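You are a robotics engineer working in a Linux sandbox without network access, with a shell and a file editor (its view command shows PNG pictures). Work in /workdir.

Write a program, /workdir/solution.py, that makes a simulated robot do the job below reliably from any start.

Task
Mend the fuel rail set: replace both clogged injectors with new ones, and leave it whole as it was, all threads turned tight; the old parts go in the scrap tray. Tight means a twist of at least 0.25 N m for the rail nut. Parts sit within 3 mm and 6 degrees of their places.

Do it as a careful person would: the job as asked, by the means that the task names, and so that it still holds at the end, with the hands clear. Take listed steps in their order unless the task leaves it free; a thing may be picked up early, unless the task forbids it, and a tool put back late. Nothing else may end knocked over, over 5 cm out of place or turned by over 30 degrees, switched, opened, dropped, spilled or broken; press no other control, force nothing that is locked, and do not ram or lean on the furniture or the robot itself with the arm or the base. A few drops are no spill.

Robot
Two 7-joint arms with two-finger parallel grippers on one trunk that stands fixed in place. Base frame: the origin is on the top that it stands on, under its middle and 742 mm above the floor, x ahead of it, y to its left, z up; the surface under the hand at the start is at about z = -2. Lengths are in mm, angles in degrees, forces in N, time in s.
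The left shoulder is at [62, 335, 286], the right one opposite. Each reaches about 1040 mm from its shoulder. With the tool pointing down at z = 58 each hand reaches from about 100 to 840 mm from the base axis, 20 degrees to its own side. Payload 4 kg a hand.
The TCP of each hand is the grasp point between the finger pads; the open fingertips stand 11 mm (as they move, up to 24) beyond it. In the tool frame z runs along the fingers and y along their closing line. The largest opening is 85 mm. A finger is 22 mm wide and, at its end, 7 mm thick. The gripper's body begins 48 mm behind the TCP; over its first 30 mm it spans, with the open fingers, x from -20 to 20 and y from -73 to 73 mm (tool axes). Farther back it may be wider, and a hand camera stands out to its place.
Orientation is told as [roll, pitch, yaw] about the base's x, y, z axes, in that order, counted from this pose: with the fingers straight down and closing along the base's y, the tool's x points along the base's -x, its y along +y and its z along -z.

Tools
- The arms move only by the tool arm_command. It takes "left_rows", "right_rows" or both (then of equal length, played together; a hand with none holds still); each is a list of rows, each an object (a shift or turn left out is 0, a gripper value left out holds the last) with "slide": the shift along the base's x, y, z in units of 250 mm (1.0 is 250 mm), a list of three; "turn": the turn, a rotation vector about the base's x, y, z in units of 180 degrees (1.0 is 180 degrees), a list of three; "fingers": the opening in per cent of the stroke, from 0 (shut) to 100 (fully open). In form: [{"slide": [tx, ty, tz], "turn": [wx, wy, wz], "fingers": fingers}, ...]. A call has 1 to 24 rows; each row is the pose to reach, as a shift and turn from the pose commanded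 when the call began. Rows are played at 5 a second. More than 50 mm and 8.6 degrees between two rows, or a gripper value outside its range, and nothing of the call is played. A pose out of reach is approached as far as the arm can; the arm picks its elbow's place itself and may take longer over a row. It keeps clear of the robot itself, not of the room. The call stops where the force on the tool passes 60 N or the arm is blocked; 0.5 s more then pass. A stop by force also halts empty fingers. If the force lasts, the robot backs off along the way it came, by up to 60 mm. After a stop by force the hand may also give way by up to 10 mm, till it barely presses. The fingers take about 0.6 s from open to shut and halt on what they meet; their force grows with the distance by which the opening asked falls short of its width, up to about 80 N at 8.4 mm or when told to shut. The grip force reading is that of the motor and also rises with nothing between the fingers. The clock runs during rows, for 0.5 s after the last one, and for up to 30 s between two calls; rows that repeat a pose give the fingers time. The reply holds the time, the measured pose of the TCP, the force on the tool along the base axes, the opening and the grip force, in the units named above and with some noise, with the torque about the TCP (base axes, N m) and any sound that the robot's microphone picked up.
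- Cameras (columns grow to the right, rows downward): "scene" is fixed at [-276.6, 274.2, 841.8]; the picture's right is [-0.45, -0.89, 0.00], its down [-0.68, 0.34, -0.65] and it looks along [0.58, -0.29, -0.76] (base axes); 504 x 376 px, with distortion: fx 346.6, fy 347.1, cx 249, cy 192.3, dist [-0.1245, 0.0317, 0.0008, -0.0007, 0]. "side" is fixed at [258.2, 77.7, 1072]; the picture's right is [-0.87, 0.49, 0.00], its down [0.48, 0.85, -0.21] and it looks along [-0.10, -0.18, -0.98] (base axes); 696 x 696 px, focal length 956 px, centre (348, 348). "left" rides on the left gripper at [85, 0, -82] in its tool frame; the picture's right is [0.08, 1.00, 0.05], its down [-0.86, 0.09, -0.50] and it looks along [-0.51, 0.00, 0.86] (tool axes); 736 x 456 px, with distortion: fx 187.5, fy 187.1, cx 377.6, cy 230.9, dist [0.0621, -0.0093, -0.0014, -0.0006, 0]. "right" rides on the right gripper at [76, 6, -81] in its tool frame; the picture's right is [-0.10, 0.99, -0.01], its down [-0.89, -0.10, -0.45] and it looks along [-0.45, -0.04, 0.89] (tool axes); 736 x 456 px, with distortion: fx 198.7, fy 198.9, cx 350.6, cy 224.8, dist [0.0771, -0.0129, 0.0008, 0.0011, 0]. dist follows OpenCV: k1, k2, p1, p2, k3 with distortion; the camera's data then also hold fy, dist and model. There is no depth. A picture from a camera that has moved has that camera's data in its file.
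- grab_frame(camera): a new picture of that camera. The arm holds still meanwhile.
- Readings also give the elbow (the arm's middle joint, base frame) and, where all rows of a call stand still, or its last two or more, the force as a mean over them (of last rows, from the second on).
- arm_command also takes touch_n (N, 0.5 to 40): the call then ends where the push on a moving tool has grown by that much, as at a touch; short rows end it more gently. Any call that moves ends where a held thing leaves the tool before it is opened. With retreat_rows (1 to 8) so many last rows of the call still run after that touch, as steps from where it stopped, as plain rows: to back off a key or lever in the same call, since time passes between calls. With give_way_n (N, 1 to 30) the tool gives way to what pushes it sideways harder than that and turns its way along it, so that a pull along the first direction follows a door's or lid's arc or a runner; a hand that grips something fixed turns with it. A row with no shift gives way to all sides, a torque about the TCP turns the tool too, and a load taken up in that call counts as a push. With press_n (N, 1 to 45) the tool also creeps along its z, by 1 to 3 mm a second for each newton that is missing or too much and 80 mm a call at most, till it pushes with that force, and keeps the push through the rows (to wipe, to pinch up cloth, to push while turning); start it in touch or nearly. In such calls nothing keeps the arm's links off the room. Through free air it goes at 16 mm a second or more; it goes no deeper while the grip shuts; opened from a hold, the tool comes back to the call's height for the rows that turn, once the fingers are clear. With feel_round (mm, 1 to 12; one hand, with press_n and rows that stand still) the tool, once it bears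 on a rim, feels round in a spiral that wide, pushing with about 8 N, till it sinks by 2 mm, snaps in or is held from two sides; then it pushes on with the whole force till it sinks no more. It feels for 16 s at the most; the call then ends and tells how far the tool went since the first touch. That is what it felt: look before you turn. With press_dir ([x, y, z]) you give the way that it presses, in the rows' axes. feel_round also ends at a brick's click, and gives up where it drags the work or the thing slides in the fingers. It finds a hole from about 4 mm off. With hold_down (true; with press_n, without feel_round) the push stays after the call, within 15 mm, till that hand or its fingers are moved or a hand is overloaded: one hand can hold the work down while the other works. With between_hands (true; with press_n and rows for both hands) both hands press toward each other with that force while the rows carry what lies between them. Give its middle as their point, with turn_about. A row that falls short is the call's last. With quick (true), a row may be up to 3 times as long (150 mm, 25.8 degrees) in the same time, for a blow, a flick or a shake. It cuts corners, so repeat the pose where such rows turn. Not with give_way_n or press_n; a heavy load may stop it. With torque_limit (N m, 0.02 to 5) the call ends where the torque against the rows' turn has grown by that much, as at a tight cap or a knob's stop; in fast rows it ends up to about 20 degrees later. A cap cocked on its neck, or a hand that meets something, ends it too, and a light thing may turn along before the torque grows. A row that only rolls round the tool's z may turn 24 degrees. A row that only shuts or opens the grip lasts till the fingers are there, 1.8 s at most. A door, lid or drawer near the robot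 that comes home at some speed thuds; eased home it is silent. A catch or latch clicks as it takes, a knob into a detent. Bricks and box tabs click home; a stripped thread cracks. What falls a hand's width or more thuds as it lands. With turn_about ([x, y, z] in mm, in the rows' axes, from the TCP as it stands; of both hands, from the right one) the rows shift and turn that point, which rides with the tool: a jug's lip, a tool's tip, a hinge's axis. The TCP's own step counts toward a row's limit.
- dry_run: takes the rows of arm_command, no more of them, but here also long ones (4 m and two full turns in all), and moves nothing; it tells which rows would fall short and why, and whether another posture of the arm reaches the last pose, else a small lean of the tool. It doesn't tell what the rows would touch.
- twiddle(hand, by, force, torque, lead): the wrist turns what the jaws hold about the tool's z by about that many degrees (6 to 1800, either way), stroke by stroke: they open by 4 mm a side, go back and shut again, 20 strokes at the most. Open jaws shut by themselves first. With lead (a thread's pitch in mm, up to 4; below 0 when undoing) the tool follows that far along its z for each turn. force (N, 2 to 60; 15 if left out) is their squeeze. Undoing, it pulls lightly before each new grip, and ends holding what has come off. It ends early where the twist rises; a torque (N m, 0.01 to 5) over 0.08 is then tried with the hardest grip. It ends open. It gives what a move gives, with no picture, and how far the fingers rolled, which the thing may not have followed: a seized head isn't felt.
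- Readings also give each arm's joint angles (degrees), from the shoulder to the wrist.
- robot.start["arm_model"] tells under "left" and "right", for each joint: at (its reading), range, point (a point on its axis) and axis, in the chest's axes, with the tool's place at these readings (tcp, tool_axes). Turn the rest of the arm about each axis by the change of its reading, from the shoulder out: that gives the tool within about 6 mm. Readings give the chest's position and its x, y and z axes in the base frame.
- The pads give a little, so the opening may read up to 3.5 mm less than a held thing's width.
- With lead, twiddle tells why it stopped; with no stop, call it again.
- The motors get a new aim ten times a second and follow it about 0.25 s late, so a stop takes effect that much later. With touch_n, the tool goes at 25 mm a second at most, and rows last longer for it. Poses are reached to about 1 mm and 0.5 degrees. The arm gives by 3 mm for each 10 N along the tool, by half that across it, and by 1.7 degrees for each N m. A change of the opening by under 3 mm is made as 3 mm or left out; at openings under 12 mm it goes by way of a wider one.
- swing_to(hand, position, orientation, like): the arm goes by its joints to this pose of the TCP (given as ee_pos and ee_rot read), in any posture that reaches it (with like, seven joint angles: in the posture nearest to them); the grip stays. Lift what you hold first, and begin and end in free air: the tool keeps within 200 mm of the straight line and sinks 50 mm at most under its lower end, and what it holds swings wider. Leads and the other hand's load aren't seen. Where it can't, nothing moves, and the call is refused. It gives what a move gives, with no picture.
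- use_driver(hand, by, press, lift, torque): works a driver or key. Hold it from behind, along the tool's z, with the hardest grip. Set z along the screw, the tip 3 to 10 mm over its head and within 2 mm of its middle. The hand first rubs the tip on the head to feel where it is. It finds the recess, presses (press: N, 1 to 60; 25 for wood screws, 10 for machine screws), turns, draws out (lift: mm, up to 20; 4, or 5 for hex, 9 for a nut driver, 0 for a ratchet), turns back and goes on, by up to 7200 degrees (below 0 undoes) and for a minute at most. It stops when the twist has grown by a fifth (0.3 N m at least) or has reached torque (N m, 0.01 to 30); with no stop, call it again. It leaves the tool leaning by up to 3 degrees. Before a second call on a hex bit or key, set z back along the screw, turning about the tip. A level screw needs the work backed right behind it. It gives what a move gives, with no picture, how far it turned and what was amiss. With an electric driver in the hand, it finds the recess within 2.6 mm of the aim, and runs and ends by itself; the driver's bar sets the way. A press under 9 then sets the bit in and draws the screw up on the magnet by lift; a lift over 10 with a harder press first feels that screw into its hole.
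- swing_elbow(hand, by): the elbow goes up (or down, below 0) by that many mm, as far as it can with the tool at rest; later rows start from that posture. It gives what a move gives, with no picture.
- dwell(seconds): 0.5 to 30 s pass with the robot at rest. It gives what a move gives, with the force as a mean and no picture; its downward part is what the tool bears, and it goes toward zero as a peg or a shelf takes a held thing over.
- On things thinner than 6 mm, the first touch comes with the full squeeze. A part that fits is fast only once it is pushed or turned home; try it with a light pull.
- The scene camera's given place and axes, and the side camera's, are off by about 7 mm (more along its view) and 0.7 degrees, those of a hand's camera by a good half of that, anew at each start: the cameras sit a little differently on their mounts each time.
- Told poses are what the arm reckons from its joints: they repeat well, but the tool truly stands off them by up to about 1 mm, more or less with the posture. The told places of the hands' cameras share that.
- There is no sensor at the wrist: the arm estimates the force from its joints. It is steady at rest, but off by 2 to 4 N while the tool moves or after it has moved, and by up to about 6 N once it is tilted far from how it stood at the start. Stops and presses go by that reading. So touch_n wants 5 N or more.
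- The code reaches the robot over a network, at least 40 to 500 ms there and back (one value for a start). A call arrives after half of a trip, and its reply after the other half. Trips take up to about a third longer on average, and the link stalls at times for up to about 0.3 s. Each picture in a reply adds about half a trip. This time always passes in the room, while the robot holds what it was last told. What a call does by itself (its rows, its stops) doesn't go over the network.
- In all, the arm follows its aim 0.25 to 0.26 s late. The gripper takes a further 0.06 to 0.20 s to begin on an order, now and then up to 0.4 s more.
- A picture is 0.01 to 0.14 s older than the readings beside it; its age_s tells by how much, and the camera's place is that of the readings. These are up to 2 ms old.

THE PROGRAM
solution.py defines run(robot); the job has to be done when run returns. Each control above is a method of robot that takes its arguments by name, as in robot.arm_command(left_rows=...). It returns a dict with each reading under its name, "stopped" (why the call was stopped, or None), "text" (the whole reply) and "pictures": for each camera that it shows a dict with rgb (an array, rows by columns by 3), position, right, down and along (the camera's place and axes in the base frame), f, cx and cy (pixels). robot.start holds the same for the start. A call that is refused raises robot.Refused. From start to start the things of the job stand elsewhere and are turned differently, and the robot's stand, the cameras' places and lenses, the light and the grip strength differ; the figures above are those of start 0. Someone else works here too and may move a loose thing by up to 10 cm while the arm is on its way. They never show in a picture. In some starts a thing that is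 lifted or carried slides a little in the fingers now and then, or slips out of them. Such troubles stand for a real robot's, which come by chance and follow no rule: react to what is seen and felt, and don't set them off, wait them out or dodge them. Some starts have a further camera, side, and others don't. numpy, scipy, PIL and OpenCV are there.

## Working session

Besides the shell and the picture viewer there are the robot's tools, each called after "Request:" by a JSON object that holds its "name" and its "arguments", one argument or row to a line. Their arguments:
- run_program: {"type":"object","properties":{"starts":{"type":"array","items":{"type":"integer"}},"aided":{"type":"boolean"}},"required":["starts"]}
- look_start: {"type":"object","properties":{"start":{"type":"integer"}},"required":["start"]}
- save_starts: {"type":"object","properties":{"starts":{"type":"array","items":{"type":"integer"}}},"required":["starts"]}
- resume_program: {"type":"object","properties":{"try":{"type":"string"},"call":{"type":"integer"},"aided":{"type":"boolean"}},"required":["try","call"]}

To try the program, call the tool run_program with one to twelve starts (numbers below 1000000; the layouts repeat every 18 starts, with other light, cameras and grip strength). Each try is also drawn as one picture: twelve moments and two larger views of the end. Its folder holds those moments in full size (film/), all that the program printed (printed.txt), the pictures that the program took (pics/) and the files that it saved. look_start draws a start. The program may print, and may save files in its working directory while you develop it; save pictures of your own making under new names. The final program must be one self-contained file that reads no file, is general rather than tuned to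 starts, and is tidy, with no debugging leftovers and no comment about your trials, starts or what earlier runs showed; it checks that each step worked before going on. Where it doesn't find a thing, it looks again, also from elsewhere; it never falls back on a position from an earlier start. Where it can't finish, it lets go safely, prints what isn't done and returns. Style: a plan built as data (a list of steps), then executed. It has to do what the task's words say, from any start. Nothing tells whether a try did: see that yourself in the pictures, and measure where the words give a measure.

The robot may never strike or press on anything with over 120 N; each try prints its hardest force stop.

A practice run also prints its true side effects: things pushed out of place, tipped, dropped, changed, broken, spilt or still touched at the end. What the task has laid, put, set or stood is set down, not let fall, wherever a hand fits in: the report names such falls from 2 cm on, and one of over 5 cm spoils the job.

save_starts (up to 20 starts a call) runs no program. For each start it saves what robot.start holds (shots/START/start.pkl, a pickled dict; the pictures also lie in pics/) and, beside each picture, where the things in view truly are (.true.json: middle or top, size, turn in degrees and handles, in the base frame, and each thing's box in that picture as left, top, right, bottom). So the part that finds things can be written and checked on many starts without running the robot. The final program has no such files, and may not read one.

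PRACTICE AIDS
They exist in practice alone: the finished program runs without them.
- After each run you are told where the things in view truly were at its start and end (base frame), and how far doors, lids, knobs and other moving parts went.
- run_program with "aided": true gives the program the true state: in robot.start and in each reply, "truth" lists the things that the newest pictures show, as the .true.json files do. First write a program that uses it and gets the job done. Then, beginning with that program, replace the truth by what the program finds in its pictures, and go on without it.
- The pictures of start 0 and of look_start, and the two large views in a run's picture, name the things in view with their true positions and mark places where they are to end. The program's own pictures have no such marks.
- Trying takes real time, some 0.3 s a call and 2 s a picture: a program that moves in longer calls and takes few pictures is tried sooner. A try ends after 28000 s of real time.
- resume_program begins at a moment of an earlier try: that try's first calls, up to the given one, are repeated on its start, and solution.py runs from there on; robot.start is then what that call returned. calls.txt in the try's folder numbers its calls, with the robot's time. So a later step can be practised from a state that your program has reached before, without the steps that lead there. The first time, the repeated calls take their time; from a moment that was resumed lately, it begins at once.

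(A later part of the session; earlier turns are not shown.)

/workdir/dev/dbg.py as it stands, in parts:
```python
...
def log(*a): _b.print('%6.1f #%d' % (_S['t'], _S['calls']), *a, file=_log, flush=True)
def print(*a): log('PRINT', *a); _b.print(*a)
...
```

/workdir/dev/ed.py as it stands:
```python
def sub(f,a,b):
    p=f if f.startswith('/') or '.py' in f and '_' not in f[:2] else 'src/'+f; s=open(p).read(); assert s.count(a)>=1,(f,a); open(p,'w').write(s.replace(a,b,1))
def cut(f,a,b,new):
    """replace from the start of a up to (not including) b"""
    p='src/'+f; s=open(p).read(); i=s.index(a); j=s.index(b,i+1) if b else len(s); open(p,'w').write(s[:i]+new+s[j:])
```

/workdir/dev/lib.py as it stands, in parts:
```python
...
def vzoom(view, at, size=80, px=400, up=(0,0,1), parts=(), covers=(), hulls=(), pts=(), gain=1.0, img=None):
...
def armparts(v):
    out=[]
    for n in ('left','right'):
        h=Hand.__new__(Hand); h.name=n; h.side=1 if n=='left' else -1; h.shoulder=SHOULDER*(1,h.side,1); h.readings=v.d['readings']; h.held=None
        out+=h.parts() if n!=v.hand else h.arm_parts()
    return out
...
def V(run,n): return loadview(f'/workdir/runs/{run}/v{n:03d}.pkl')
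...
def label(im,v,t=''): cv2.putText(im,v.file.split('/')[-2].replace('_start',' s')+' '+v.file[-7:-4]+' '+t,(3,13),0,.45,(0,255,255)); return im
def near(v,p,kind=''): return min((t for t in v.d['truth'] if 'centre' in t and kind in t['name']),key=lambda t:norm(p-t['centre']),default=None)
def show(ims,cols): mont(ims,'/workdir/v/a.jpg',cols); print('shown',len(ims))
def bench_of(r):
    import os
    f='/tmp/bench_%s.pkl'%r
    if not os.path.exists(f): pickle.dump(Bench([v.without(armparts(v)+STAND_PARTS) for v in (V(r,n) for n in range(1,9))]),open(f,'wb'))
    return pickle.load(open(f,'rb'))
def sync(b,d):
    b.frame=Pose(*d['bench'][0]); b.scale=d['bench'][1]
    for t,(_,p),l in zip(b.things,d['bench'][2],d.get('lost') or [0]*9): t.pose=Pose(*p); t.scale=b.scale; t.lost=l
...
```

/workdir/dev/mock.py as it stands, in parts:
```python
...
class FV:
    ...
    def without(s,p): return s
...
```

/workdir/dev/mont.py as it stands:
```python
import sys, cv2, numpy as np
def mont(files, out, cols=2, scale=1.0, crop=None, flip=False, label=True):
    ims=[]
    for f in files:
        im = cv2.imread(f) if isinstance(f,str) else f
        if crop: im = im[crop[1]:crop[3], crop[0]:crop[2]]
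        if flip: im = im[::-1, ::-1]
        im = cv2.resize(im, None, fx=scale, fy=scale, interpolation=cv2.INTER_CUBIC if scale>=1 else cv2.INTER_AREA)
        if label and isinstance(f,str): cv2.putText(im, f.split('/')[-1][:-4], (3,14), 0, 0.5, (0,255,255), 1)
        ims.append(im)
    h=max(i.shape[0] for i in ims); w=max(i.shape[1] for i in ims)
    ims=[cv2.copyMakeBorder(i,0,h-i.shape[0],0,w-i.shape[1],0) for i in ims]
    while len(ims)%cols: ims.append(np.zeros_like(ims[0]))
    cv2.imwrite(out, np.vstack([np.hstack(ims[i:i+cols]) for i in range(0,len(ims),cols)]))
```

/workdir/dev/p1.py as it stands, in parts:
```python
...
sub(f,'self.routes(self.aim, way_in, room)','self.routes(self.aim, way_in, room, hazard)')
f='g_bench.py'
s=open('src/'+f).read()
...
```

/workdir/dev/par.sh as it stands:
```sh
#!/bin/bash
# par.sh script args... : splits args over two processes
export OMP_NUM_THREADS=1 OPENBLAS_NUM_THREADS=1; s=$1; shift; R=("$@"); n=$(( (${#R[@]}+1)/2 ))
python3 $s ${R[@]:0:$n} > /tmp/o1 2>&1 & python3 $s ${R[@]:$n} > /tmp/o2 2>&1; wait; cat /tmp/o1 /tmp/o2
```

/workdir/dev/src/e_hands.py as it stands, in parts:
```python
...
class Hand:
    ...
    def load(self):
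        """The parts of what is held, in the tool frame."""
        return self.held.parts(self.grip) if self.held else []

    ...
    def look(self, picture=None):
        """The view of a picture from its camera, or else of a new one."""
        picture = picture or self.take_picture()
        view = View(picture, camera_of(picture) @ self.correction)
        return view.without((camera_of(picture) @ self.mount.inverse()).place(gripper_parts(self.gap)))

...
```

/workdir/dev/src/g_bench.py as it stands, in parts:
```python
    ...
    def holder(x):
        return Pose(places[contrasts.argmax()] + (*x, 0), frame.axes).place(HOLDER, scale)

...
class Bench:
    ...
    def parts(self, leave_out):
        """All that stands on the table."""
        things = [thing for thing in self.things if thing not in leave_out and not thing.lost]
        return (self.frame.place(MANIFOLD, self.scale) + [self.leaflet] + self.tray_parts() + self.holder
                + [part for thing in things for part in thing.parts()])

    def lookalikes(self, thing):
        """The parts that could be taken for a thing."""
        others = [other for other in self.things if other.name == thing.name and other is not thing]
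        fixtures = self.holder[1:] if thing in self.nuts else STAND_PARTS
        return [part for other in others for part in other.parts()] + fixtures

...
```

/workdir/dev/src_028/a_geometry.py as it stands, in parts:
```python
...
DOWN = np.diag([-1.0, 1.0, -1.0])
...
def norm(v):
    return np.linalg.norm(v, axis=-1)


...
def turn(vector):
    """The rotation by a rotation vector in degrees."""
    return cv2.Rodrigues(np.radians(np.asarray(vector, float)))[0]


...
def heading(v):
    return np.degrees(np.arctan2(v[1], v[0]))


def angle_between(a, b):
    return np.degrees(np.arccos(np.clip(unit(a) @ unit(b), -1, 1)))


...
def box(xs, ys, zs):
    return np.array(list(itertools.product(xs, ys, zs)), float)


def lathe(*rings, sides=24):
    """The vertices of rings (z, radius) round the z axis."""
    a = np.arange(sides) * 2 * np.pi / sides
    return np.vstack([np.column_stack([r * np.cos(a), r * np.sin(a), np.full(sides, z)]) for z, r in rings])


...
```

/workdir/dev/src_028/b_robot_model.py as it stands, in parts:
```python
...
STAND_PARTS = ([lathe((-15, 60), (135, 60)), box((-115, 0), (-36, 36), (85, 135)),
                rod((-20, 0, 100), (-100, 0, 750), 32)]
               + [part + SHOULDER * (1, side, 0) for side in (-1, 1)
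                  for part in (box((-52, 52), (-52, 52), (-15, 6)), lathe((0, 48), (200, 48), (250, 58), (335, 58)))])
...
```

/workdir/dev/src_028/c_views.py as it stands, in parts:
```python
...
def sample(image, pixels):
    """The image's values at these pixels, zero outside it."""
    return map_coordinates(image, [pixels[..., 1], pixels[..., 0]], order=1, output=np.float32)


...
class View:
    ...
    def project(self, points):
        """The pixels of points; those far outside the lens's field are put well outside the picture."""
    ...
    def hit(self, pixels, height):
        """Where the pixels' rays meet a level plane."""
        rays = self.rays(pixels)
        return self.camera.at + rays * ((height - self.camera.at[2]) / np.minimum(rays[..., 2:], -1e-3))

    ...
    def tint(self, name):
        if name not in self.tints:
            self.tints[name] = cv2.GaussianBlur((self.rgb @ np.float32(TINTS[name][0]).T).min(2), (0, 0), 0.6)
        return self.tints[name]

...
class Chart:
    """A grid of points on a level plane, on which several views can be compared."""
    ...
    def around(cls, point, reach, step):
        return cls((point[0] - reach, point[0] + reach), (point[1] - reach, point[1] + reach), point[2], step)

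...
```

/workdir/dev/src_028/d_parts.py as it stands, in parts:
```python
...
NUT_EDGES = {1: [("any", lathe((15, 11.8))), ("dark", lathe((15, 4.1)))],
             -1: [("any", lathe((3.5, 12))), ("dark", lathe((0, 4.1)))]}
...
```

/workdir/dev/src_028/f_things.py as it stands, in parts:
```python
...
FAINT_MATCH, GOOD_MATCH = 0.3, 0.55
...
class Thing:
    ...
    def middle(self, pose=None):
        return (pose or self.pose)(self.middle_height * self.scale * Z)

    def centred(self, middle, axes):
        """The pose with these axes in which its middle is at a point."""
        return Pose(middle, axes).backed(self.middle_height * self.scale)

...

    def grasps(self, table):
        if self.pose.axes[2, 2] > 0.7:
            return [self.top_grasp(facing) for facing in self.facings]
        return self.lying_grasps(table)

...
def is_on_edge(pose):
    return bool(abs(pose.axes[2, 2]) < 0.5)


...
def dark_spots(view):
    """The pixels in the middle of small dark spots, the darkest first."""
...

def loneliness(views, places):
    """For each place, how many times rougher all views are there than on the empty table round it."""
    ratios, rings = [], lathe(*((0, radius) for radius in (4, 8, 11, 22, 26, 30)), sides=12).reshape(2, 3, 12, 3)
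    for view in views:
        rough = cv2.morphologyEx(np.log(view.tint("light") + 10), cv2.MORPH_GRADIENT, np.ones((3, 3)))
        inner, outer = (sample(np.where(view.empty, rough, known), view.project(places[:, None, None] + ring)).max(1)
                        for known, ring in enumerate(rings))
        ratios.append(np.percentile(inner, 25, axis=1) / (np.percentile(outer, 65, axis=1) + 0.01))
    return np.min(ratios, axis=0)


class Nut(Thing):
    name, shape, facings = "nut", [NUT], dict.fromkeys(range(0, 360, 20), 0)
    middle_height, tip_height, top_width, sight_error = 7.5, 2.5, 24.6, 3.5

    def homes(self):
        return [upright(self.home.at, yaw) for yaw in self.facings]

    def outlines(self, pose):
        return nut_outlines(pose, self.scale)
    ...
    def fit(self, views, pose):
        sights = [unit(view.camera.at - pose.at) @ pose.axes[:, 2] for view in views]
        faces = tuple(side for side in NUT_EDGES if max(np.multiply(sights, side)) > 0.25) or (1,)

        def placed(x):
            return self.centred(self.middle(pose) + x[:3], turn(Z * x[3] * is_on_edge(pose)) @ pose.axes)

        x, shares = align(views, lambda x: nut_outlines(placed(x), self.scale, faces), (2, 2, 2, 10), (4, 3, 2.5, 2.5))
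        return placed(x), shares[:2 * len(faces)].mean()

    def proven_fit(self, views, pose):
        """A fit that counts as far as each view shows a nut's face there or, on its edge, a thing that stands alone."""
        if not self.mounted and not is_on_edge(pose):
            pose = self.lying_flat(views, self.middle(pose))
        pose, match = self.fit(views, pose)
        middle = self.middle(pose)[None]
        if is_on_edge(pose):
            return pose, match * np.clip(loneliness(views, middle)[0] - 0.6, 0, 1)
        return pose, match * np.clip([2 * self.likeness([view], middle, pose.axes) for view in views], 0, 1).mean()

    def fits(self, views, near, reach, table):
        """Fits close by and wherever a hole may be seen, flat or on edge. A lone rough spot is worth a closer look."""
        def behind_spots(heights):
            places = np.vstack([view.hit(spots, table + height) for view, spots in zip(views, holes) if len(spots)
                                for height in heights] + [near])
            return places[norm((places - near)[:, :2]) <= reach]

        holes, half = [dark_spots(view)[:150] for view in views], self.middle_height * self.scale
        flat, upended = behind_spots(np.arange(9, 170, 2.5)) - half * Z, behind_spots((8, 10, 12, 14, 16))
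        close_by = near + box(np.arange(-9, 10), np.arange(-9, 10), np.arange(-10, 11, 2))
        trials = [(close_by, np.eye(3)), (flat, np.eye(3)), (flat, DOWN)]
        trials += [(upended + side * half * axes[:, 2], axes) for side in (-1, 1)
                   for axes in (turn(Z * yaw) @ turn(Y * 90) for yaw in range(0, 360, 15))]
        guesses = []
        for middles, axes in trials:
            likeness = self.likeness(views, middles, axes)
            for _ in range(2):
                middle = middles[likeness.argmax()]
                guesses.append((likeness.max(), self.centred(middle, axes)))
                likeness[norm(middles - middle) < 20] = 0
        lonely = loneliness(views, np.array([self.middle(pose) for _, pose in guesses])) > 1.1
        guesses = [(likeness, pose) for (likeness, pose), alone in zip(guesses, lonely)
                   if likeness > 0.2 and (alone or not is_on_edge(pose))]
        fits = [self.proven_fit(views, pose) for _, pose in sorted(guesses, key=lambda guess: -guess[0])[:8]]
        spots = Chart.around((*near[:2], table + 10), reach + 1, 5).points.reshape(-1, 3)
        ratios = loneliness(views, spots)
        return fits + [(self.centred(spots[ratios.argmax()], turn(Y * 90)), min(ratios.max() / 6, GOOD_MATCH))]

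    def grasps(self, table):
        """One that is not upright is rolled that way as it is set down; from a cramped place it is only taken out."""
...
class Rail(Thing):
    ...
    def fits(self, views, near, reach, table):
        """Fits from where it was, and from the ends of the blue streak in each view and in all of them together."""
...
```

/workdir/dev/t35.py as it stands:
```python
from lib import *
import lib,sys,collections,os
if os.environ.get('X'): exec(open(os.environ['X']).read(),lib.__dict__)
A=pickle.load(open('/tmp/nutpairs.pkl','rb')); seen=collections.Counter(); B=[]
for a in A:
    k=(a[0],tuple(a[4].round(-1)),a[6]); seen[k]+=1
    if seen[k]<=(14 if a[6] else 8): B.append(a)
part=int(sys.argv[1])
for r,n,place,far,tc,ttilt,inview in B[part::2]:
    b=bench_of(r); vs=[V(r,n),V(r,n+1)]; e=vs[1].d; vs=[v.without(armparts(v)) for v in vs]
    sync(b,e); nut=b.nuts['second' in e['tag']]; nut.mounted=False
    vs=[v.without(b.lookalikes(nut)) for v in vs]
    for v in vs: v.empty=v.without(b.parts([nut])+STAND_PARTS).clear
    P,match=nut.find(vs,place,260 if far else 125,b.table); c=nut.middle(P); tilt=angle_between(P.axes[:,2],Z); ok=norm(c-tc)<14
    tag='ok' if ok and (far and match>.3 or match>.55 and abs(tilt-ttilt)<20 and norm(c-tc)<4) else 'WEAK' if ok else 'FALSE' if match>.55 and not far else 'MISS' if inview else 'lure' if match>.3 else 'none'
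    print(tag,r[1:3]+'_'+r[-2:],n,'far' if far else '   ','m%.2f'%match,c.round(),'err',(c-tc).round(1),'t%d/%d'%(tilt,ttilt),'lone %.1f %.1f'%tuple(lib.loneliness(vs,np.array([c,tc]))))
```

```bash
cd /workdir/dev; cat > t36.py <<'E'
from lib import *
import lib,sys,collections,os
A=pickle.load(open('/tmp/nutpairs.pkl','rb')); seen=collections.Counter(); B=[]
for a in A:
    k=(a[0],tuple(a[4].round(-1)),a[6]); seen[k]+=1
    if a[6] and 20<a[5]<160 and seen[k]<=12: B.append(a)
def lone2(views, places):
    ratios, (disc, ring) = [], lathe(*((0, radius) for radius in (4, 8, 11, 18, 21, 24)), sides=12).reshape(2, 3, 12, 3)
    for view in views:
        rough = cv2.morphologyEx(np.log(view.tint("light") + 10), cv2.MORPH_GRADIENT, np.ones((3, 3)))
        inner = sample(rough*view.clear, view.project(places[:, None, None] + disc)).max(1)
        outer = sample(np.where(view.empty, rough, 1), view.project(places[:, None, None] + ring)).max(1)
        ratios.append(sample(view.empty, view.project(places))*np.percentile(inner, 10, axis=1) / (np.percentile(outer, 30, axis=1) + 0.03))
    return np.min(ratios, axis=0)
def knurl(view):
    L=np.log(view.tint("light")+10)
    return np.sqrt(cv2.cornerMinEigenVal(L,3).clip(0))
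def lone3(views, places):
    ratios, (disc, ring) = [], lathe(*((0, radius) for radius in (3, 6, 9, 18, 21, 24)), sides=12).reshape(2, 3, 12, 3)
    for view in views:
        rough = knurl(view)
        inner = sample(rough*view.clear, view.project(places[:, None, None] + disc)).mean(1)
        outer = sample(np.where(view.empty, rough, 1), view.project(places[:, None, None] + ring)).max(1)
        ratios.append(sample(view.empty, view.project(places))*np.percentile(inner, 25, axis=1) / (np.percentile(outer, 30, axis=1) + 0.004))
    return np.min(ratios, axis=0)
ims=[]
for r,n,place,far,tc,ttilt,inview in B[int(sys.argv[1])::2]:
    b=bench_of(r); vs=[V(r,n),V(r,n+1)]; e=vs[1].d; vs=[v.without(armparts(v)) for v in vs]
    sync(b,e); nut=b.nuts['second' in e['tag']]; nut.mounted=False
    vs=[v.without(b.lookalikes(nut)) for v in vs]
    for v in vs: v.empty=v.without(b.parts([nut])+STAND_PARTS).clear
    S=Chart.around((*place[:2],b.table+12),260 if far else 125,4).points.reshape(-1,3); d=norm((S-tc)[:,:2]); o=[]
    for f in (loneliness,lone2,lone3):
        R=f(vs,S); k=(R*(d>22)).argmax(); o.append('%.1f/%.1f %s'%(R[d<9].max(),R[k],S[k][:2].round()))
    print(r[-2:],n,'far' if far else '   ',*o,sep='\t')
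E
./par.sh t36.py 0 1 | sort -k1,1 -k2,2n
```

```text
54	80	far	5.6/1.0 [554. 645.]	4.1/0.7 [354. 305.]	4.2/0.6 [426. 505.]
54	82	far	6.0/3.9 [593. 446.]	3.9/3.7 [573. 574.]	4.8/1.2 [597. 414.]
54	92	far	4.4/2.4 [334. 622.]	3.6/2.0 [442. 642.]	3.8/0.8 [102. 582.]
54	98	far	5.7/0.5 [419. 478.]	4.5/1.0 [423. 470.]	6.2/0.6 [427. 466.]
54	130	far	5.4/2.4 [602. 410.]	4.2/1.2 [610. 374.]	5.3/0.9 [602. 414.]
54	132	far	8.0/6.3 [609. 454.]	4.9/4.8 [637. 254.]	3.9/1.5 [757. 242.]
54	134	far	7.0/6.1 [612. 465.]	5.6/2.1 [648. 257.]	4.3/1.5 [672.  93.]
54	136	far	5.4/3.5 [593. 466.]	4.3/2.0 [593. 474.]	4.2/1.2 [605. 426.]
54	184	far	4.3/3.8 [594. 444.]	3.9/3.8 [570. 588.]	4.1/1.6 [598. 424.]
60	18	far	0.4/0.8 [414. -90.]	0.9/1.3 [ 378. -138.]	0.3/1.2 [138.  34.]
60	20	far	0.5/0.9 [671. -99.]	0.5/1.6 [387. -59.]	0.1/1.2 [431. -31.]
60	22	far	0.4/0.9 [ 224. -254.]	0.5/1.4 [184.  46.]	0.1/0.9 [140.  26.]
60	24	   	0.1/0.7 [398. -90.]	0.4/1.4 [ 374. -138.]	0.1/0.9 [162.  26.]
60	26	   	0.2/0.7 [409. -86.]	0.4/1.3 [ 381. -138.]	0.0/0.9 [ 373. -138.]
60	44	far	0.5/0.8 [403. -91.]	0.5/1.7 [183.  37.]	0.2/1.0 [183.  33.]
60	46	   	0.3/0.8 [425. -86.]	0.4/1.7 [ 381. -138.]	0.2/0.9 [ 337. -138.]
60	48	far	0.5/1.0 [ 380. -142.]	0.7/1.9 [392. -58.]	0.2/1.2 [428. -42.]
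60	50	far	0.2/0.9 [141.  22.]	0.7/1.8 [165.  26.]	0.1/1.0 [169.  26.]
60	52	   	0.0/0.8 [399. -92.]	0.0/1.5 [155.  20.]	0.0/1.0 [163.  24.]
60	54	   	0.0/0.8 [191. -93.]	0.0/1.8 [163.  27.]	0.0/1.5 [ 155. -181.]
60	76	far	0.4/0.8 [412. -92.]	1.3/1.3 [ 388. -144.]	0.3/0.9 [424. -52.]
63	13	far	0.2/1.2 [135.  74.]	0.4/2.0 [383. 286.]	0.1/1.5 [119. 378.]
63	15	far	0.3/1.3 [128.  82.]	0.5/1.7 [172. 306.]	0.1/1.2 [184. 322.]
63	17	far	0.1/1.0 [244. 323.]	1.1/2.3 [168. 343.]	2.6/1.1 [260. 291.]
63	21	   	0.3/0.9 [142. 214.]	0.5/1.1 [186. 314.]	0.1/0.9 [186. 314.]
63	45	far	0.1/1.2 [134.  78.]	0.3/3.7 [310. 382.]	0.1/1.7 [310. 386.]
63	47	far	0.0/1.2 [-88. 357.]	0.3/1.7 [184. 305.]	0.1/2.4 [184. 313.]
63	49	far	0.0/1.3 [188. 331.]	0.0/3.2 [324. 231.]	0.0/1.7 [312. 227.]
63	75	far	0.2/1.1 [127.  91.]	0.4/2.4 [183. 311.]	0.1/1.8 [183. 311.]
63	77	far	0.3/1.1 [185. 314.]	0.5/1.3 [121. 366.]	0.3/1.7 [213. 182.]
63	79	far	0.0/1.1 [-68. 639.]	0.0/3.7 [340. 231.]	0.0/2.0 [332. 231.]
63	93	far	0.3/1.2 [183. 314.]	0.7/2.2 [379. 282.]	0.3/1.0 [379. 282.]
63	95	far	0.3/1.1 [129.  86.]	0.6/2.8 [181. 314.]	0.2/1.1 [185. 318.]
64	121	far	6.0/0.8 [ 308. -306.]	4.1/1.4 [ 268. -338.]	5.5/1.4 [ 156. -374.]
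64	123	   	6.9/0.9 [ 259. -317.]	3.9/1.4 [ 351. -237.]	4.6/1.2 [ 371. -241.]
64	125	   	6.2/0.7 [ 379. -277.]	3.4/1.2 [ 271. -333.]	5.0/0.9 [ 375. -241.]
64	127	far	5.0/0.7 [ 383. -279.]	3.9/2.4 [411. -55.]	4.9/1.5 [ 379. -231.]
64	129	   	6.0/1.1 [ 375. -245.]	3.3/1.7 [ 351. -241.]	5.3/1.1 [ 375. -241.]
64	131	   	6.2/0.8 [ 350. -315.]	3.7/1.2 [ 266. -355.]	5.3/1.0 [ 374. -239.]
64	133	far	9.3/3.8 [ 620. -558.]	5.4/2.0 [ 632. -490.]	6.1/1.4 [ 640. -470.]
64	135	   	5.9/0.6 [ 259. -306.]	3.7/1.3 [ 387. -178.]	4.3/0.7 [ 371. -246.]
64	137	   	6.9/1.0 [ 307. -307.]	4.6/1.4 [ 367. -251.]	5.2/0.9 [ 367. -247.]
99	70	far	1.7/1.0 [166. 364.]	3.0/1.3 [114. 388.]	3.8/1.2 [314. 396.]
99	76	far	0.2/1.1 [376. 307.]	1.4/2.5 [356.  -1.]	2.3/1.3 [296. 395.]
99	86	far	0.8/0.9 [184. 207.]	2.4/1.6 [300. 275.]	5.4/1.5 [296. 275.]
99	104	far	0.8/1.0 [370. 308.]	3.8/1.2 [370. 148.]	3.3/1.0 [314. 364.]
99	106	far	0.3/0.8 [348. 290.]	1.4/1.4 [364.  86.]	2.2/0.8 [364.  86.]
99	110	far	0.4/0.9 [325. 274.]	1.8/1.4 [317. 402.]	3.3/1.7 [317. 402.]
99	112	far	0.2/1.1 [164. 266.]	0.4/1.4 [ 188. -106.]	0.1/1.2 [ 188. -106.]
99	116	   	1.7/0.9 [146. 228.]	3.7/0.9 [298. 276.]	3.6/0.8 [314. 384.]
99	134	far	0.6/0.9 [330. 260.]	2.7/1.6 [366. 116.]	3.1/1.1 [294. 400.]
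99	136	far	0.4/0.9 [392. 329.]	1.8/1.7 [692. 365.]	2.9/1.8 [316. 353.]
99	138	far	0.2/1.1 [371. 305.]	1.7/1.8 [355.   1.]	2.7/1.4 [355. -11.]
99	150	far	0.6/1.0 [-80. 518.]	2.1/1.7 [336. 230.]	3.2/1.1 [336. 230.]
```

```bash
cd /workdir/dev; cat > p2.py <<'E'
from ed import *
f='f_things.py'
cut(f,'def loneliness','class Nut(Thing)','''def knurling(views, places):
    """For each place, how many times more speckled all views are there than on the empty table round it."""
    ratios, (disc, ring) = [], lathe(*((0, radius) for radius in (3, 6, 9, 18, 21, 24)), sides=12).reshape(2, 3, 12, 3)
    for view in views:
        speckle = np.sqrt(cv2.cornerMinEigenVal(np.log(view.tint("light") + 10), 3).clip(0))
        inner = sample(speckle * view.clear, view.project(places[:, None, None] + disc)).mean(1)
        outer = sample(np.where(view.empty, speckle, 1), view.project(places[:, None, None] + ring)).max(1)
        ratio = np.percentile(inner, 25, axis=1) / (np.percentile(outer, 30, axis=1) + 0.004)
        ratios.append(ratio * sample(view.empty, view.project(places)))
    return np.min(ratios, axis=0)


''')
sub(f,"a nut's face there or, on its edge, a thing that stands alone.","a nut's face there or, on its edge, the knurling.")
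sub(f,'np.clip(loneliness(views, middle)[0] - 0.6, 0, 1)','np.clip(knurling(views, middle)[0] - 1, 0, 1)')
sub(f,'A lone rough spot is worth','A speckled spot is worth')
sub(f,'''        trials += [(upended + side * half * axes[:, 2], axes) for side in (-1, 1)
''','''        spots = Chart.around((*near[:2], table + 12), reach + 1, 4).points.reshape(-1, 3)
        ratios = knurling(views, spots)
        speckled = spots[ratios.argmax()] + box(np.arange(-8, 9), np.arange(-8, 9), (-2, 0, 2))
        trials += [(np.vstack([upended + side * half * axes[:, 2], speckled]), axes) for side in (-1, 1)
''')
sub(f,'''        lonely = loneliness(views, np.array([self.middle(pose) for _, pose in guesses])) > 1.1
        guesses = [(likeness, pose) for (likeness, pose), alone in zip(guesses, lonely)
                   if likeness > 0.2 and (alone or not is_on_edge(pose))]
''','''        knurled = knurling(views, np.array([self.middle(pose) for _, pose in guesses])) > 1.4
        guesses = [(likeness, pose) for (likeness, pose), is_knurled in zip(guesses, knurled)
                   if likeness > 0.2 and (is_knurled or not is_on_edge(pose))]
''')
sub(f,'''        spots = Chart.around((*near[:2], table + 10), reach + 1, 5).points.reshape(-1, 3)
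        ratios = loneliness(views, spots)
''','')
sub('g_bench.py','fixtures = self.holder[1:] if','fixtures = self.holder[1:] + [self.leaflet] if')
E
python3 p2.py; sed -i 's/lib.loneliness/lib.knurling/' t35.py; sed -i 's/loneliness/knurling/' t21.py; time ./par.sh t35.py 0 1 | sort -k2,2 -k3,3n > /tmp/new35; cut -d' ' -f1 /tmp/new35 | sort | uniq -c; grep -v "^none" /tmp/new35 | grep -v "_60 \|25_63" | grep "^[^o]\|t90/90" | sed 's/  */ /g' | cut -c1-110
```

```text
     25 MISS
     15 WEAK
     17 lure
     34 none
     82 ok
WEAK 23_44 67 far m0.23 [187. 26. -3.] err [-4.1 -0. -4.4] t180/180 lone 0.0 0.0
ok 24_54 80 far m0.55 [441. 480. 10.] err [ 1.2 -7.5 0. ] t90/90 lone 3.8 3.1
ok 24_54 82 far m0.55 [440. 485. 10.] err [-0.2 -3.2 0. ] t90/90 lone 4.0 3.1
ok 24_54 84 far m0.87 [440. 488. 6.] err [ 0.5 0.5 -3.6] t90/90 lone 2.9 2.7
lure 24_54 90 far m0.31 [112. 593. 10.] err [-328.3 105.2 0. ] t90/90 lone 1.9 0.0
ok 24_54 92 far m0.55 [437. 485. 10.] err [-3. -3.4 0. ] t90/90 lone 3.7 0.0
ok 24_54 98 far m0.71 [440. 490. 11.] err [-0.3 1.8 0.9] t90/90 lone 4.1 4.5
lure 24_54 100 far m0.32 [221. -77. 75.] err [-218.5 -564.7 65.2] t180/90 lone 0.0 0.0
ok 24_54 130 far m0.55 [437. 485. 10.] err [-3.5 -3.2 0. ] t90/90 lone 5.4 3.7
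ok 24_54 132 far m0.62 [442. 488. 9.] err [ 2.2 -0.1 -0.7] t90/90 lone 3.2 3.6
ok 24_54 134 far m0.93 [440. 487. 8.] err [-0.2 -1.5 -2.3] t90/90 lone 4.2 4.6
ok 24_54 136 far m0.55 [440. 485. 10.] err [-0.5 -3.3 0. ] t90/90 lone 4.3 3.7
ok 24_54 184 far m0.55 [441. 483. 10.] err [ 0.5 -5.3 0. ] t90/90 lone 3.7 2.7
MISS 25_57 111 far m0.24 [251. 192. 27.] err [ 0.1 -54.7 -123.4] t180/0 lone 0.0 0.0
lure 25_57 133 far m0.37 [ 352. -237. -1.] err [ 1260.3 -1509.6 730.8] t0/90 lone 0.0 0.0
lure 25_57 135 m0.35 [ 306. -211. 6.] err [ 1214.3 -1483.5 738.3] t90/90 lone 2.1 0.0
lure 25_57 137 m0.39 [ 306. -205. 6.] err [ 1213.7 -1478.1 738.3] t90/90 lone 2.4 0.0
lure 25_57 139 far m0.34 [ 412. -263. 6.] err [ 1320.3 -1536.3 738.3] t90/90 lone 2.0 0.0
lure 25_57 141 far m0.43 [286. -60. 31.] err [ 1193.9 -1332.9 763.5] t180/90 lone 0.0 0.0
WEAK 25_61 15 m0.55 [340. 221. 7.] err [0.9 0.8 5.9] t90/0 lone 4.0 4.2
ok 25_64 121 far m0.55 [ 323. -303. 12.] err [-7.4 -2. 0.8] t90/90 lone 5.5 3.5
WEAK 25_64 123 m0.55 [ 330. -302. 12.] err [ 0.5 -0.9 0.8] t90/90 lone 4.9 5.1
WEAK 25_64 125 m0.55 [ 326. -302. 12.] err [-4.1 -0.8 0.8] t90/90 lone 4.7 3.3
ok 25_64 127 far m0.55 [ 322. -300. 12.] err [-7.7 0.7 0.8] t90/90 lone 4.5 3.7
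WEAK 25_64 129 m0.55 [ 326. -302. 12.] err [-3.9 -1.4 0.8] t90/90 lone 5.1 4.0
WEAK 25_64 131 m0.55 [ 325. -300. 12.] err [-5.2 1.4 0.8] t90/90 lone 5.9 4.2
ok 25_64 133 far m0.55 [ 331. -303. 12.] err [ 0.8 -2.4 0.8] t90/90 lone 6.3 5.7
WEAK 25_64 135 m0.55 [ 330. -303. 12.] err [ 0.1 -1.9 0.8] t90/90 lone 4.2 4.3
ok 25_64 137 m0.67 [ 328. -301. 12.] err [-1.7 -0.1 1. ] t90/90 lone 4.6 4.0
lure 25_65 22 far m0.49 [ 270. -182. 23.] err [-1087.5 2527.9 757.9] t0/90 lone 0.0 0.0
lure 25_66 13 far m0.49 [328. 363. 6.] err [13.8 6.9 4.1] t90/180 lone 2.9 1.1
ok 28_99 70 far m0.55 [305. 255. 5.] err [-3.3 1. 1.3] t90/90 lone 4.2 3.8
WEAK 28_99 72 m0.22 [319. 258. 5.] err [10.5 3.9 1.3] t90/90 lone 1.3 0.1
WEAK 28_99 74 m0.35 [320. 252. 5.] err [11.6 -2.1 1.3] t90/90 lone 2.1 0.0
ok 28_99 76 far m0.51 [312. 258. 8.] err [3.5 3.5 3.9] t90/90 lone 2.1 0.0
ok 28_99 86 far m0.55 [303. 262. 5.] err [-5.2 7.9 1.3] t90/90 lone 4.7 2.9
ok 28_99 104 far m0.55 [309. 255. 5.] err [0.5 0.6 1.3] t90/90 lone 3.7 3.9
ok 28_99 106 far m0.44 [303. 261. 5.] err [-4.7 6.6 1.3] t90/90 lone 2.6 0.1
ok 28_99 110 far m0.59 [311. 260. 10.] err [3.2 5.6 6.3] t90/90 lone 2.5 2.5
MISS 28_99 112 far m0.32 [233. 112. 152.] err [ -74.7 -141.9 147.8] t0/90 lone 0.0 0.0
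WEAK 28_99 116 m0.55 [305. 255. 5.] err [-2.9 0.7 1.3] t90/90 lone 4.1 3.3
ok 28_99 134 far m0.55 [305. 263. 5.] err [-3. 8.6 1.3] t90/90 lone 3.5 3.1
ok 28_99 136 far m0.55 [315. 256. 5.] err [6.8 2.1 1.3] t90/90 lone 3.6 0.2
ok 28_99 138 far m0.44 [310. 260. 5.] err [2.2 5.9 1.3] t90/90 lone 2.7 0.0
ok 28_99 150 far m0.55 [307. 261. 5.] err [-1.5 7. 1.3] t90/90 lone 3.4 2.3
ok 28_99 166 far m0.55 [312. 259. 5.] err [4.4 4.9 1.3] t90/90 lone 3.4 2.9
ok 28_99 170 far m0.55 [315. 254. 5.] err [ 7. -0.5 1.3] t90/90 lone 3.6 0.2
real	1m54.583s
user	3m29.914s
sys	0m10.801s
```

```bash
cd /workdir/dev; cat > t37.py <<'E'
from lib import *
A={(a[0],a[1]):a for a in pickle.load(open('/tmp/nutpairs.pkl','rb'))}; ims=[]
for key in [('025_start64',123),('025_start64',125),('025_start64',129),('025_start64',131),('025_start64',135),('025_start64',137),('028_start99',116),('024_start54',80),('025_start61',15)]:
    r,n,place,far,tc,ttilt,inview=A[key]
    b=bench_of(r); vs=[V(r,n),V(r,n+1)]; e=vs[1].d; vs=[v.without(armparts(v)) for v in vs]
    sync(b,e); nut=b.nuts['second' in e['tag']]; nut.mounted=False
    vs=[v.without(b.lookalikes(nut)) for v in vs]
    for v in vs: v.empty=v.without(b.parts([nut])+STAND_PARTS).clear
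    F=[f for f in nut.fits(vs,place,260 if far else 125,b.table)[:-1] if norm(nut.middle(f[0])-tc)<15]
    print(key,[('%.2f'%m,int(angle_between(p.axes[:,2],Z)),int(heading(p.axes[:,2])),int(norm(nut.middle(p)-tc))) for p,m in F])
    P=max(F,key=lambda f:f[1])[0] if F else None
    for v in vs: ims.append(label(vzoom(v,tc,60,230,gain=1.2,parts=nut.parts(P) if P else ()),v))
show(ims,6)
E
python3 t37.py
```

```text
('025_start64', 123) [('0.35', 90, -61, 0), ('0.26', 90, -62, 3), ('0.33', 90, -77, 2), ('0.33', 90, -77, 2)]
('025_start64', 125) [('0.27', 90, -62, 0), ('0.27', 90, -62, 0), ('0.29', 90, -65, 0), ('0.29', 90, -65, 0), ('0.27', 90, 120, 3), ('0.27', 90, 120, 3), ('0.51', 90, 108, 2), ('0.51', 90, 108, 2)]
('025_start64', 129) [('0.23', 90, 116, 1), ('0.23', 90, 116, 1), ('0.54', 90, -64, 2), ('0.54', 90, -64, 2)]
('025_start64', 131) [('0.43', 90, -65, 1), ('0.43', 90, -65, 1), ('0.46', 90, -65, 1), ('0.46', 90, -65, 1), ('0.38', 90, 115, 2), ('0.38', 90, 115, 2), ('0.43', 90, 102, 2)]
('025_start64', 135) [('0.40', 90, 115, 2), ('0.40', 90, 115, 2), ('0.28', 90, 98, 1), ('0.28', 90, 98, 1), ('0.52', 90, -65, 1), ('0.52', 90, -65, 1)]
('025_start64', 137) [('0.35', 90, 141, 4), ('0.35', 90, 141, 4), ('0.67', 90, -63, 1), ('0.67', 90, -63, 1), ('0.51', 90, 91, 2), ('0.51', 90, 91, 2), ('0.67', 90, -63, 1), ('0.67', 90, -63, 1)]
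('028_start99', 116) []
('024_start54', 80) []
('025_start61', 15) [('0.48', 0, 0, 3), ('0.48', 0, 0, 3), ('0.48', 0, 0, 3), ('0.00', 180, 0, 14), ('0.16', 90, -100, 3), ('0.16', 90, -100, 3)]
shown 18
```

View /workdir/v/a.jpg

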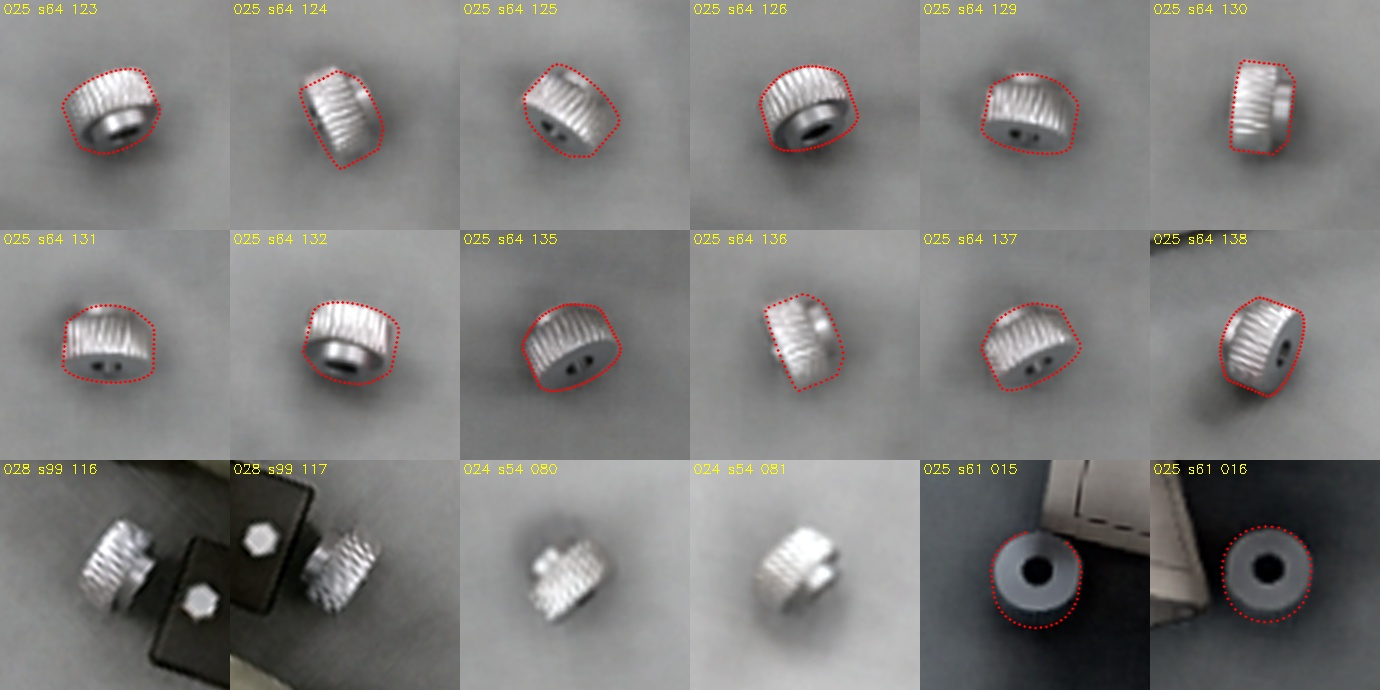

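```bash
cd /workdir/dev; cat > p3.py <<'E'
from ed import *
f='f_things.py'
sub(f,'''        faces = tuple(side for side in NUT_EDGES if max(np.multiply(sights, side)) > 0.25) or (1,)
''','''        faces = [side for side in NUT_EDGES if max(np.multiply(sights, side)) > 0.25] or [1] * (not is_on_edge(pose))
''')
sub(f,'return placed(x), shares[:2 * len(faces)].mean()','return placed(x), (shares.mean() + shares[-1]) / 2 if is_on_edge(pose) else shares.mean()')
sub(f,'np.clip(knurling(views, middle)[0] - 1, 0, 1)','np.clip(knurling(views, middle + box((-3, 3), (-3, 3), (0,))).max() / 2 - 0.5, 0, 1.2)')
cut(f,'''    def fits(self, views, near, reach, table):
        """Fits close by''','    def grasps(self, table):\n        """One that is not','''    def fits(self, views, near, reach, table):
        """Fits close by, wherever a hole may be seen, and on edge at the most speckled spot, which is worth a look."""
        holes, half = [dark_spots(view)[:150] for view in views], self.middle_height * self.scale
        flat = np.vstack([view.hit(spots, table + height) - half * Z for view, spots in zip(views, holes) if len(spots)
                          for height in np.arange(9, 170, 2.5)] + [near])
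        flat, guesses = flat[norm((flat - near)[:, :2]) <= reach], []
        close_by = near + box(np.arange(-9, 10), np.arange(-9, 10), np.arange(-10, 11, 2))
        for middles, axes in ((close_by, np.eye(3)), (flat, np.eye(3)), (flat, DOWN)):
            likeness = self.likeness(views, middles, axes)
            for _ in range(2):
                middle = middles[likeness.argmax()]
                guesses += [self.centred(middle, axes)] * bool(likeness.max() > 0.2)
                likeness[norm(middles - middle) < 20] = 0
        spots = Chart.around((*near[:2], table + 12), reach + 1, 4).points.reshape(-1, 3)
        ratios = knurling(views, spots)
        on_edge = [self.centred(spots[ratios.argmax()], turn(Z * yaw) @ turn(Y * 90)) for yaw in range(0, 360, 20)]
        fits = [self.proven_fit(views, pose) for pose in guesses + on_edge * bool(ratios.max() > 2)]
        return fits + [(on_edge[0], min(ratios.max() / 6, GOOD_MATCH))]

''')
sub('g_bench.py','''        fixtures = self.holder[1:] + [self.leaflet] if thing in self.nuts else STAND_PARTS
''','''        leaflet_pictures = (3 * self.leaflet + self.leaflet.mean(0)) / 4
        fixtures = self.holder[1:] + [leaflet_pictures] if thing in self.nuts else STAND_PARTS
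''')
E
python3 p3.py; sed -i "s/for p,m in F\])/for p,m in sorted(F,key=lambda f:-f[1])[:6]])/" t37.py; python3 t37.py; time ./par.sh t35.py 0 1 | sort -k2,2 -k3,3n > /tmp/new35; cut -d' ' -f1 /tmp/new35 | sort | uniq -c; grep -v "^none" /tmp/new35 | grep -v "^MISS.*\(_60 \|25_63\)" | grep "^[^o]\|t90/" | sed 's/  */ /g' | cut -c1-110
```

```text
('025_start64', 123) [('0.47', 90, 96, 2), ('0.45', 90, 132, 2), ('0.43', 90, 29, 1), ('0.42', 90, -64, 0), ('0.41', 90, -124, 4), ('0.41', 90, -76, 1)]
('025_start64', 125) [('0.51', 90, 16, 5), ('0.50', 90, 21, 4), ('0.47', 90, -17, 3), ('0.46', 90, -159, 4), ('0.46', 90, -171, 6), ('0.45', 90, -65, 1)]
('025_start64', 129) [('0.61', 90, -64, 2), ('0.59', 90, -63, 2), ('0.54', 90, -62, 6), ('0.53', 90, 121, 1), ('0.49', 90, -148, 7), ('0.49', 90, 33, 6)]
('025_start64', 131) [('0.53', 90, -65, 1), ('0.53', 90, 17, 4), ('0.52', 90, -66, 1), ('0.50', 90, 137, 7), ('0.49', 90, 12, 4), ('0.49', 90, -147, 6)]
('025_start64', 135) [('0.56', 90, -66, 1), ('0.55', 90, -68, 1), ('0.53', 90, -77, 0), ('0.51', 90, -110, 4), ('0.48', 90, -16, 2), ('0.47', 90, -8, 2)]
('025_start64', 137) [('0.69', 90, -63, 1), ('0.60', 90, -28, 4), ('0.54', 90, -24, 3), ('0.54', 90, 3, 3), ('0.48', 90, 151, 3), ('0.47', 90, -127, 2)]
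('028_start99', 116) [('0.51', 90, 65, 7), ('0.46', 90, -9, 3), ('0.45', 90, -112, 7), ('0.44', 90, 162, 4), ('0.44', 90, 72, 6), ('0.43', 90, 85, 6)]
('024_start54', 80) [('0.52', 90, -88, 2), ('0.49', 90, 94, 3), ('0.39', 90, 77, 2), ('0.33', 90, -107, 6), ('0.32', 90, 20, 5), ('0.31', 90, 178, 8)]
('025_start61', 15) [('0.95', 0, 0, 3), ('0.95', 0, 0, 3), ('0.95', 0, 0, 3), ('0.46', 90, -94, 5), ('0.43', 90, -63, 6), ('0.40', 90, -81, 6)]
shown 18
     25 MISS
      9 WEAK
     18 lure
     34 none
     87 ok
WEAK 23_44 67 far m0.23 [187. 26. -3.] err [-4.1 -0. -4.4] t180/180 lone 0.0 0.0
ok 24_54 80 far m0.55 [441. 480. 10.] err [ 1.2 -7.5 0. ] t90/90 lone 3.8 3.1
ok 24_54 82 far m0.55 [440. 485. 10.] err [-0.2 -3.2 0. ] t90/90 lone 4.0 3.1
ok 24_54 84 far m0.68 [437. 484. 10.] err [-3.2 -4.3 -0.2] t90/90 lone 6.2 2.7
lure 24_54 90 far m0.31 [112. 593. 10.] err [-328.3 105.2 0. ] t90/90 lone 1.9 0.0
ok 24_54 92 far m0.65 [438. 489. 9.] err [-2. 1. -1.4] t90/90 lone 1.1 0.0
ok 24_54 98 far m0.63 [440. 487. 10.] err [-0.2 -0.8 -0.2] t90/90 lone 3.9 4.5
lure 24_54 100 far m0.32 [221. -77. 75.] err [-218.5 -564.7 65.2] t180/90 lone 0.0 0.0
ok 24_54 130 far m0.55 [437. 485. 10.] err [-3.5 -3.2 0. ] t90/90 lone 5.4 3.7
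ok 24_54 132 far m0.63 [444. 488. 12.] err [3.8 0. 1.5] t90/90 lone 3.3 3.6
ok 24_54 134 far m0.85 [441. 486. 8.] err [ 0.6 -1.7 -1.7] t90/90 lone 4.2 4.6
ok 24_54 136 far m0.58 [436. 484. 11.] err [-3.6 -3.5 1.4] t90/90 lone 3.0 3.7
ok 24_54 184 far m0.55 [441. 483. 10.] err [ 0.5 -5.3 0. ] t90/90 lone 3.7 2.7
ok 24_62 78 far m0.74 [415. 325. 3.] err [ 0.3 -0.9 2.2] t90/180 lone 4.4 3.9
MISS 25_57 111 far m0.24 [251. 192. 27.] err [ 0.1 -54.7 -123.4] t180/0 lone 0.0 0.0
lure 25_57 133 far m0.37 [ 352. -237. -1.] err [ 1260.3 -1509.6 730.8] t0/90 lone 0.0 0.0
lure 25_57 135 m0.35 [ 306. -211. 6.] err [ 1214.3 -1483.5 738.3] t90/90 lone 2.1 0.0
lure 25_57 137 m0.39 [ 306. -205. 6.] err [ 1213.7 -1478.1 738.3] t90/90 lone 2.4 0.0
lure 25_57 139 far m0.34 [ 412. -263. 6.] err [ 1320.3 -1536.3 738.3] t90/90 lone 2.0 0.0
lure 25_57 141 far m0.43 [286. -60. 31.] err [ 1193.9 -1332.9 763.5] t180/90 lone 0.0 0.0
WEAK 25_60 24 m0.33 [346. -53. 7.] err [0.9 4.9 4.3] t180/35 lone 0.0 0.0
WEAK 25_60 26 m0.29 [346. -53. 6.] err [1.5 5.1 2.7] t0/35 lone 0.0 0.0
lure 25_60 30 far m0.44 [255. -15. 4.] err [-90.4 43.5 1.3] t90/35 lone 2.7 0.0
lure 25_60 32 m0.34 [176. 44. -4.] err [-169.3 102.4 -6.8] t180/35 lone 0.0 0.0
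lure 25_60 34 m0.35 [266. 10. 27.] err [-78.5 68. 23.8] t180/35 lone 0.0 0.0
lure 25_60 40 far m0.31 [572. 566. 4.] err [226.9 624.2 1.3] t90/35 lone 1.8 0.0
lure 25_60 42 far m0.34 [371. 217. 4.] err [ 25.6 274.7 1.3] t90/35 lone 2.0 0.0
WEAK 25_60 46 m0.23 [346. -54. 8.] err [1.1 4.4 4.6] t0/35 lone 0.0 0.1
ok 25_63 17 far m0.37 [129. 295. 5.] err [ 2.1 -4.6 0.7] t90/90 lone 0.7 0.0
lure 25_63 19 m0.33 [138. 307. -2.] err [10.8 7.1 -5.5] t180/90 lone 0.0 0.0
lure 25_63 25 far m0.32 [695. 275. 5.] err [568. -25.4 1.2] t90/90 lone 1.9 0.0
lure 25_63 35 far m0.32 [350. -15. 5.] err [ 223.1 -315.5 1.2] t90/90 lone 1.9 0.0
ok 25_63 49 far m0.39 [135. 298. 5.] err [ 8.1 -2. 1.2] t90/90 lone 2.4 0.0
ok 25_63 97 far m0.55 [132. 297. 5.] err [ 4.8 -2.9 1.2] t90/90 lone 3.7 0.1
ok 25_64 121 far m0.55 [ 323. -303. 12.] err [-7.4 -2. 0.8] t90/90 lone 5.5 3.5
WEAK 25_64 123 m0.55 [ 330. -302. 12.] err [ 0.5 -0.9 0.8] t90/90 lone 4.9 5.1
WEAK 25_64 125 m0.55 [ 326. -302. 12.] err [-4.1 -0.8 0.8] t90/90 lone 4.7 3.3
ok 25_64 127 far m0.62 [ 328. -301. 14.] err [-1.7 0.2 3.3] t90/90 lone 3.9 3.7
ok 25_64 129 m0.61 [ 329. -302. 13.] err [-0.7 -0.7 2.4] t90/90 lone 4.0 4.0
WEAK 25_64 131 m0.55 [ 325. -300. 12.] err [-5.2 1.4 0.8] t90/90 lone 5.9 4.2
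ok 25_64 133 far m0.63 [ 331. -305. 11.] err [ 0.9 -3.8 -0.1] t90/90 lone 4.1 5.7
ok 25_64 135 m0.56 [ 329. -301. 11.] err [-1.3 0.2 0.2] t90/90 lone 4.7 4.3
ok 25_64 137 m0.69 [ 329. -301. 12.] err [-1.5 0.3 0.5] t90/90 lone 4.4 4.0
lure 25_65 22 far m0.49 [ 270. -182. 23.] err [-1087.5 2527.9 757.9] t0/90 lone 0.0 0.0
lure 25_66 13 far m0.49 [328. 363. 6.] err [13.8 6.9 4.1] t90/180 lone 2.9 1.1
ok 28_99 70 far m0.55 [305. 255. 5.] err [-3.3 1. 1.3] t90/90 lone 4.2 3.8
lure 28_99 72 m0.39 [445. 130. 26.] err [ 137.4 -124. 22.2] t0/90 lone 0.0 0.1
WEAK 28_99 74 m0.53 [319. 249. 4.] err [10.9 -5.2 0.2] t90/90 lone 1.5 0.0
ok 28_99 76 far m0.49 [307. 262. 5.] err [-1. 7.9 1.3] t90/90 lone 3.0 0.0
ok 28_99 86 far m0.58 [305. 259. 9.] err [-2.5 5.4 5.3] t90/90 lone 2.5 2.9
ok 28_99 104 far m0.62 [305. 253. 5.] err [-2.6 -0.7 1.1] t90/90 lone 3.4 3.9
ok 28_99 106 far m0.44 [303. 261. 5.] err [-4.7 6.6 1.3] t90/90 lone 2.6 0.1
MISS 28_99 110 far m0.50 [316. 401. 5.] err [ 7.9 146.9 1.3] t90/90 lone 3.0 2.5
MISS 28_99 112 far m0.26 [234. 112. 149.] err [ -74.5 -141.9 144.7] t180/90 lone 0.0 0.0
WEAK 28_99 116 m0.55 [305. 255. 5.] err [-2.9 0.7 1.3] t90/90 lone 4.1 3.3
ok 28_99 134 far m0.55 [305. 263. 5.] err [-3. 8.6 1.3] t90/90 lone 3.5 3.1
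ok 28_99 136 far m0.55 [315. 256. 5.] err [6.8 2.1 1.3] t90/90 lone 3.6 0.2
ok 28_99 138 far m0.44 [310. 260. 5.] err [2.2 5.9 1.3] t90/90 lone 2.7 0.0
ok 28_99 150 far m0.55 [307. 261. 5.] err [-1.5 7. 1.3] t90/90 lone 3.4 2.3
ok 28_99 166 far m0.55 [312. 259. 5.] err [4.4 4.9 1.3] t90/90 lone 3.4 2.9
ok 28_99 170 far m0.55 [315. 254. 5.] err [ 7. -0.5 1.3] t90/90 lone 3.6 0.2
real	1m33.086s
user	2m46.129s
sys	0m11.744s
```

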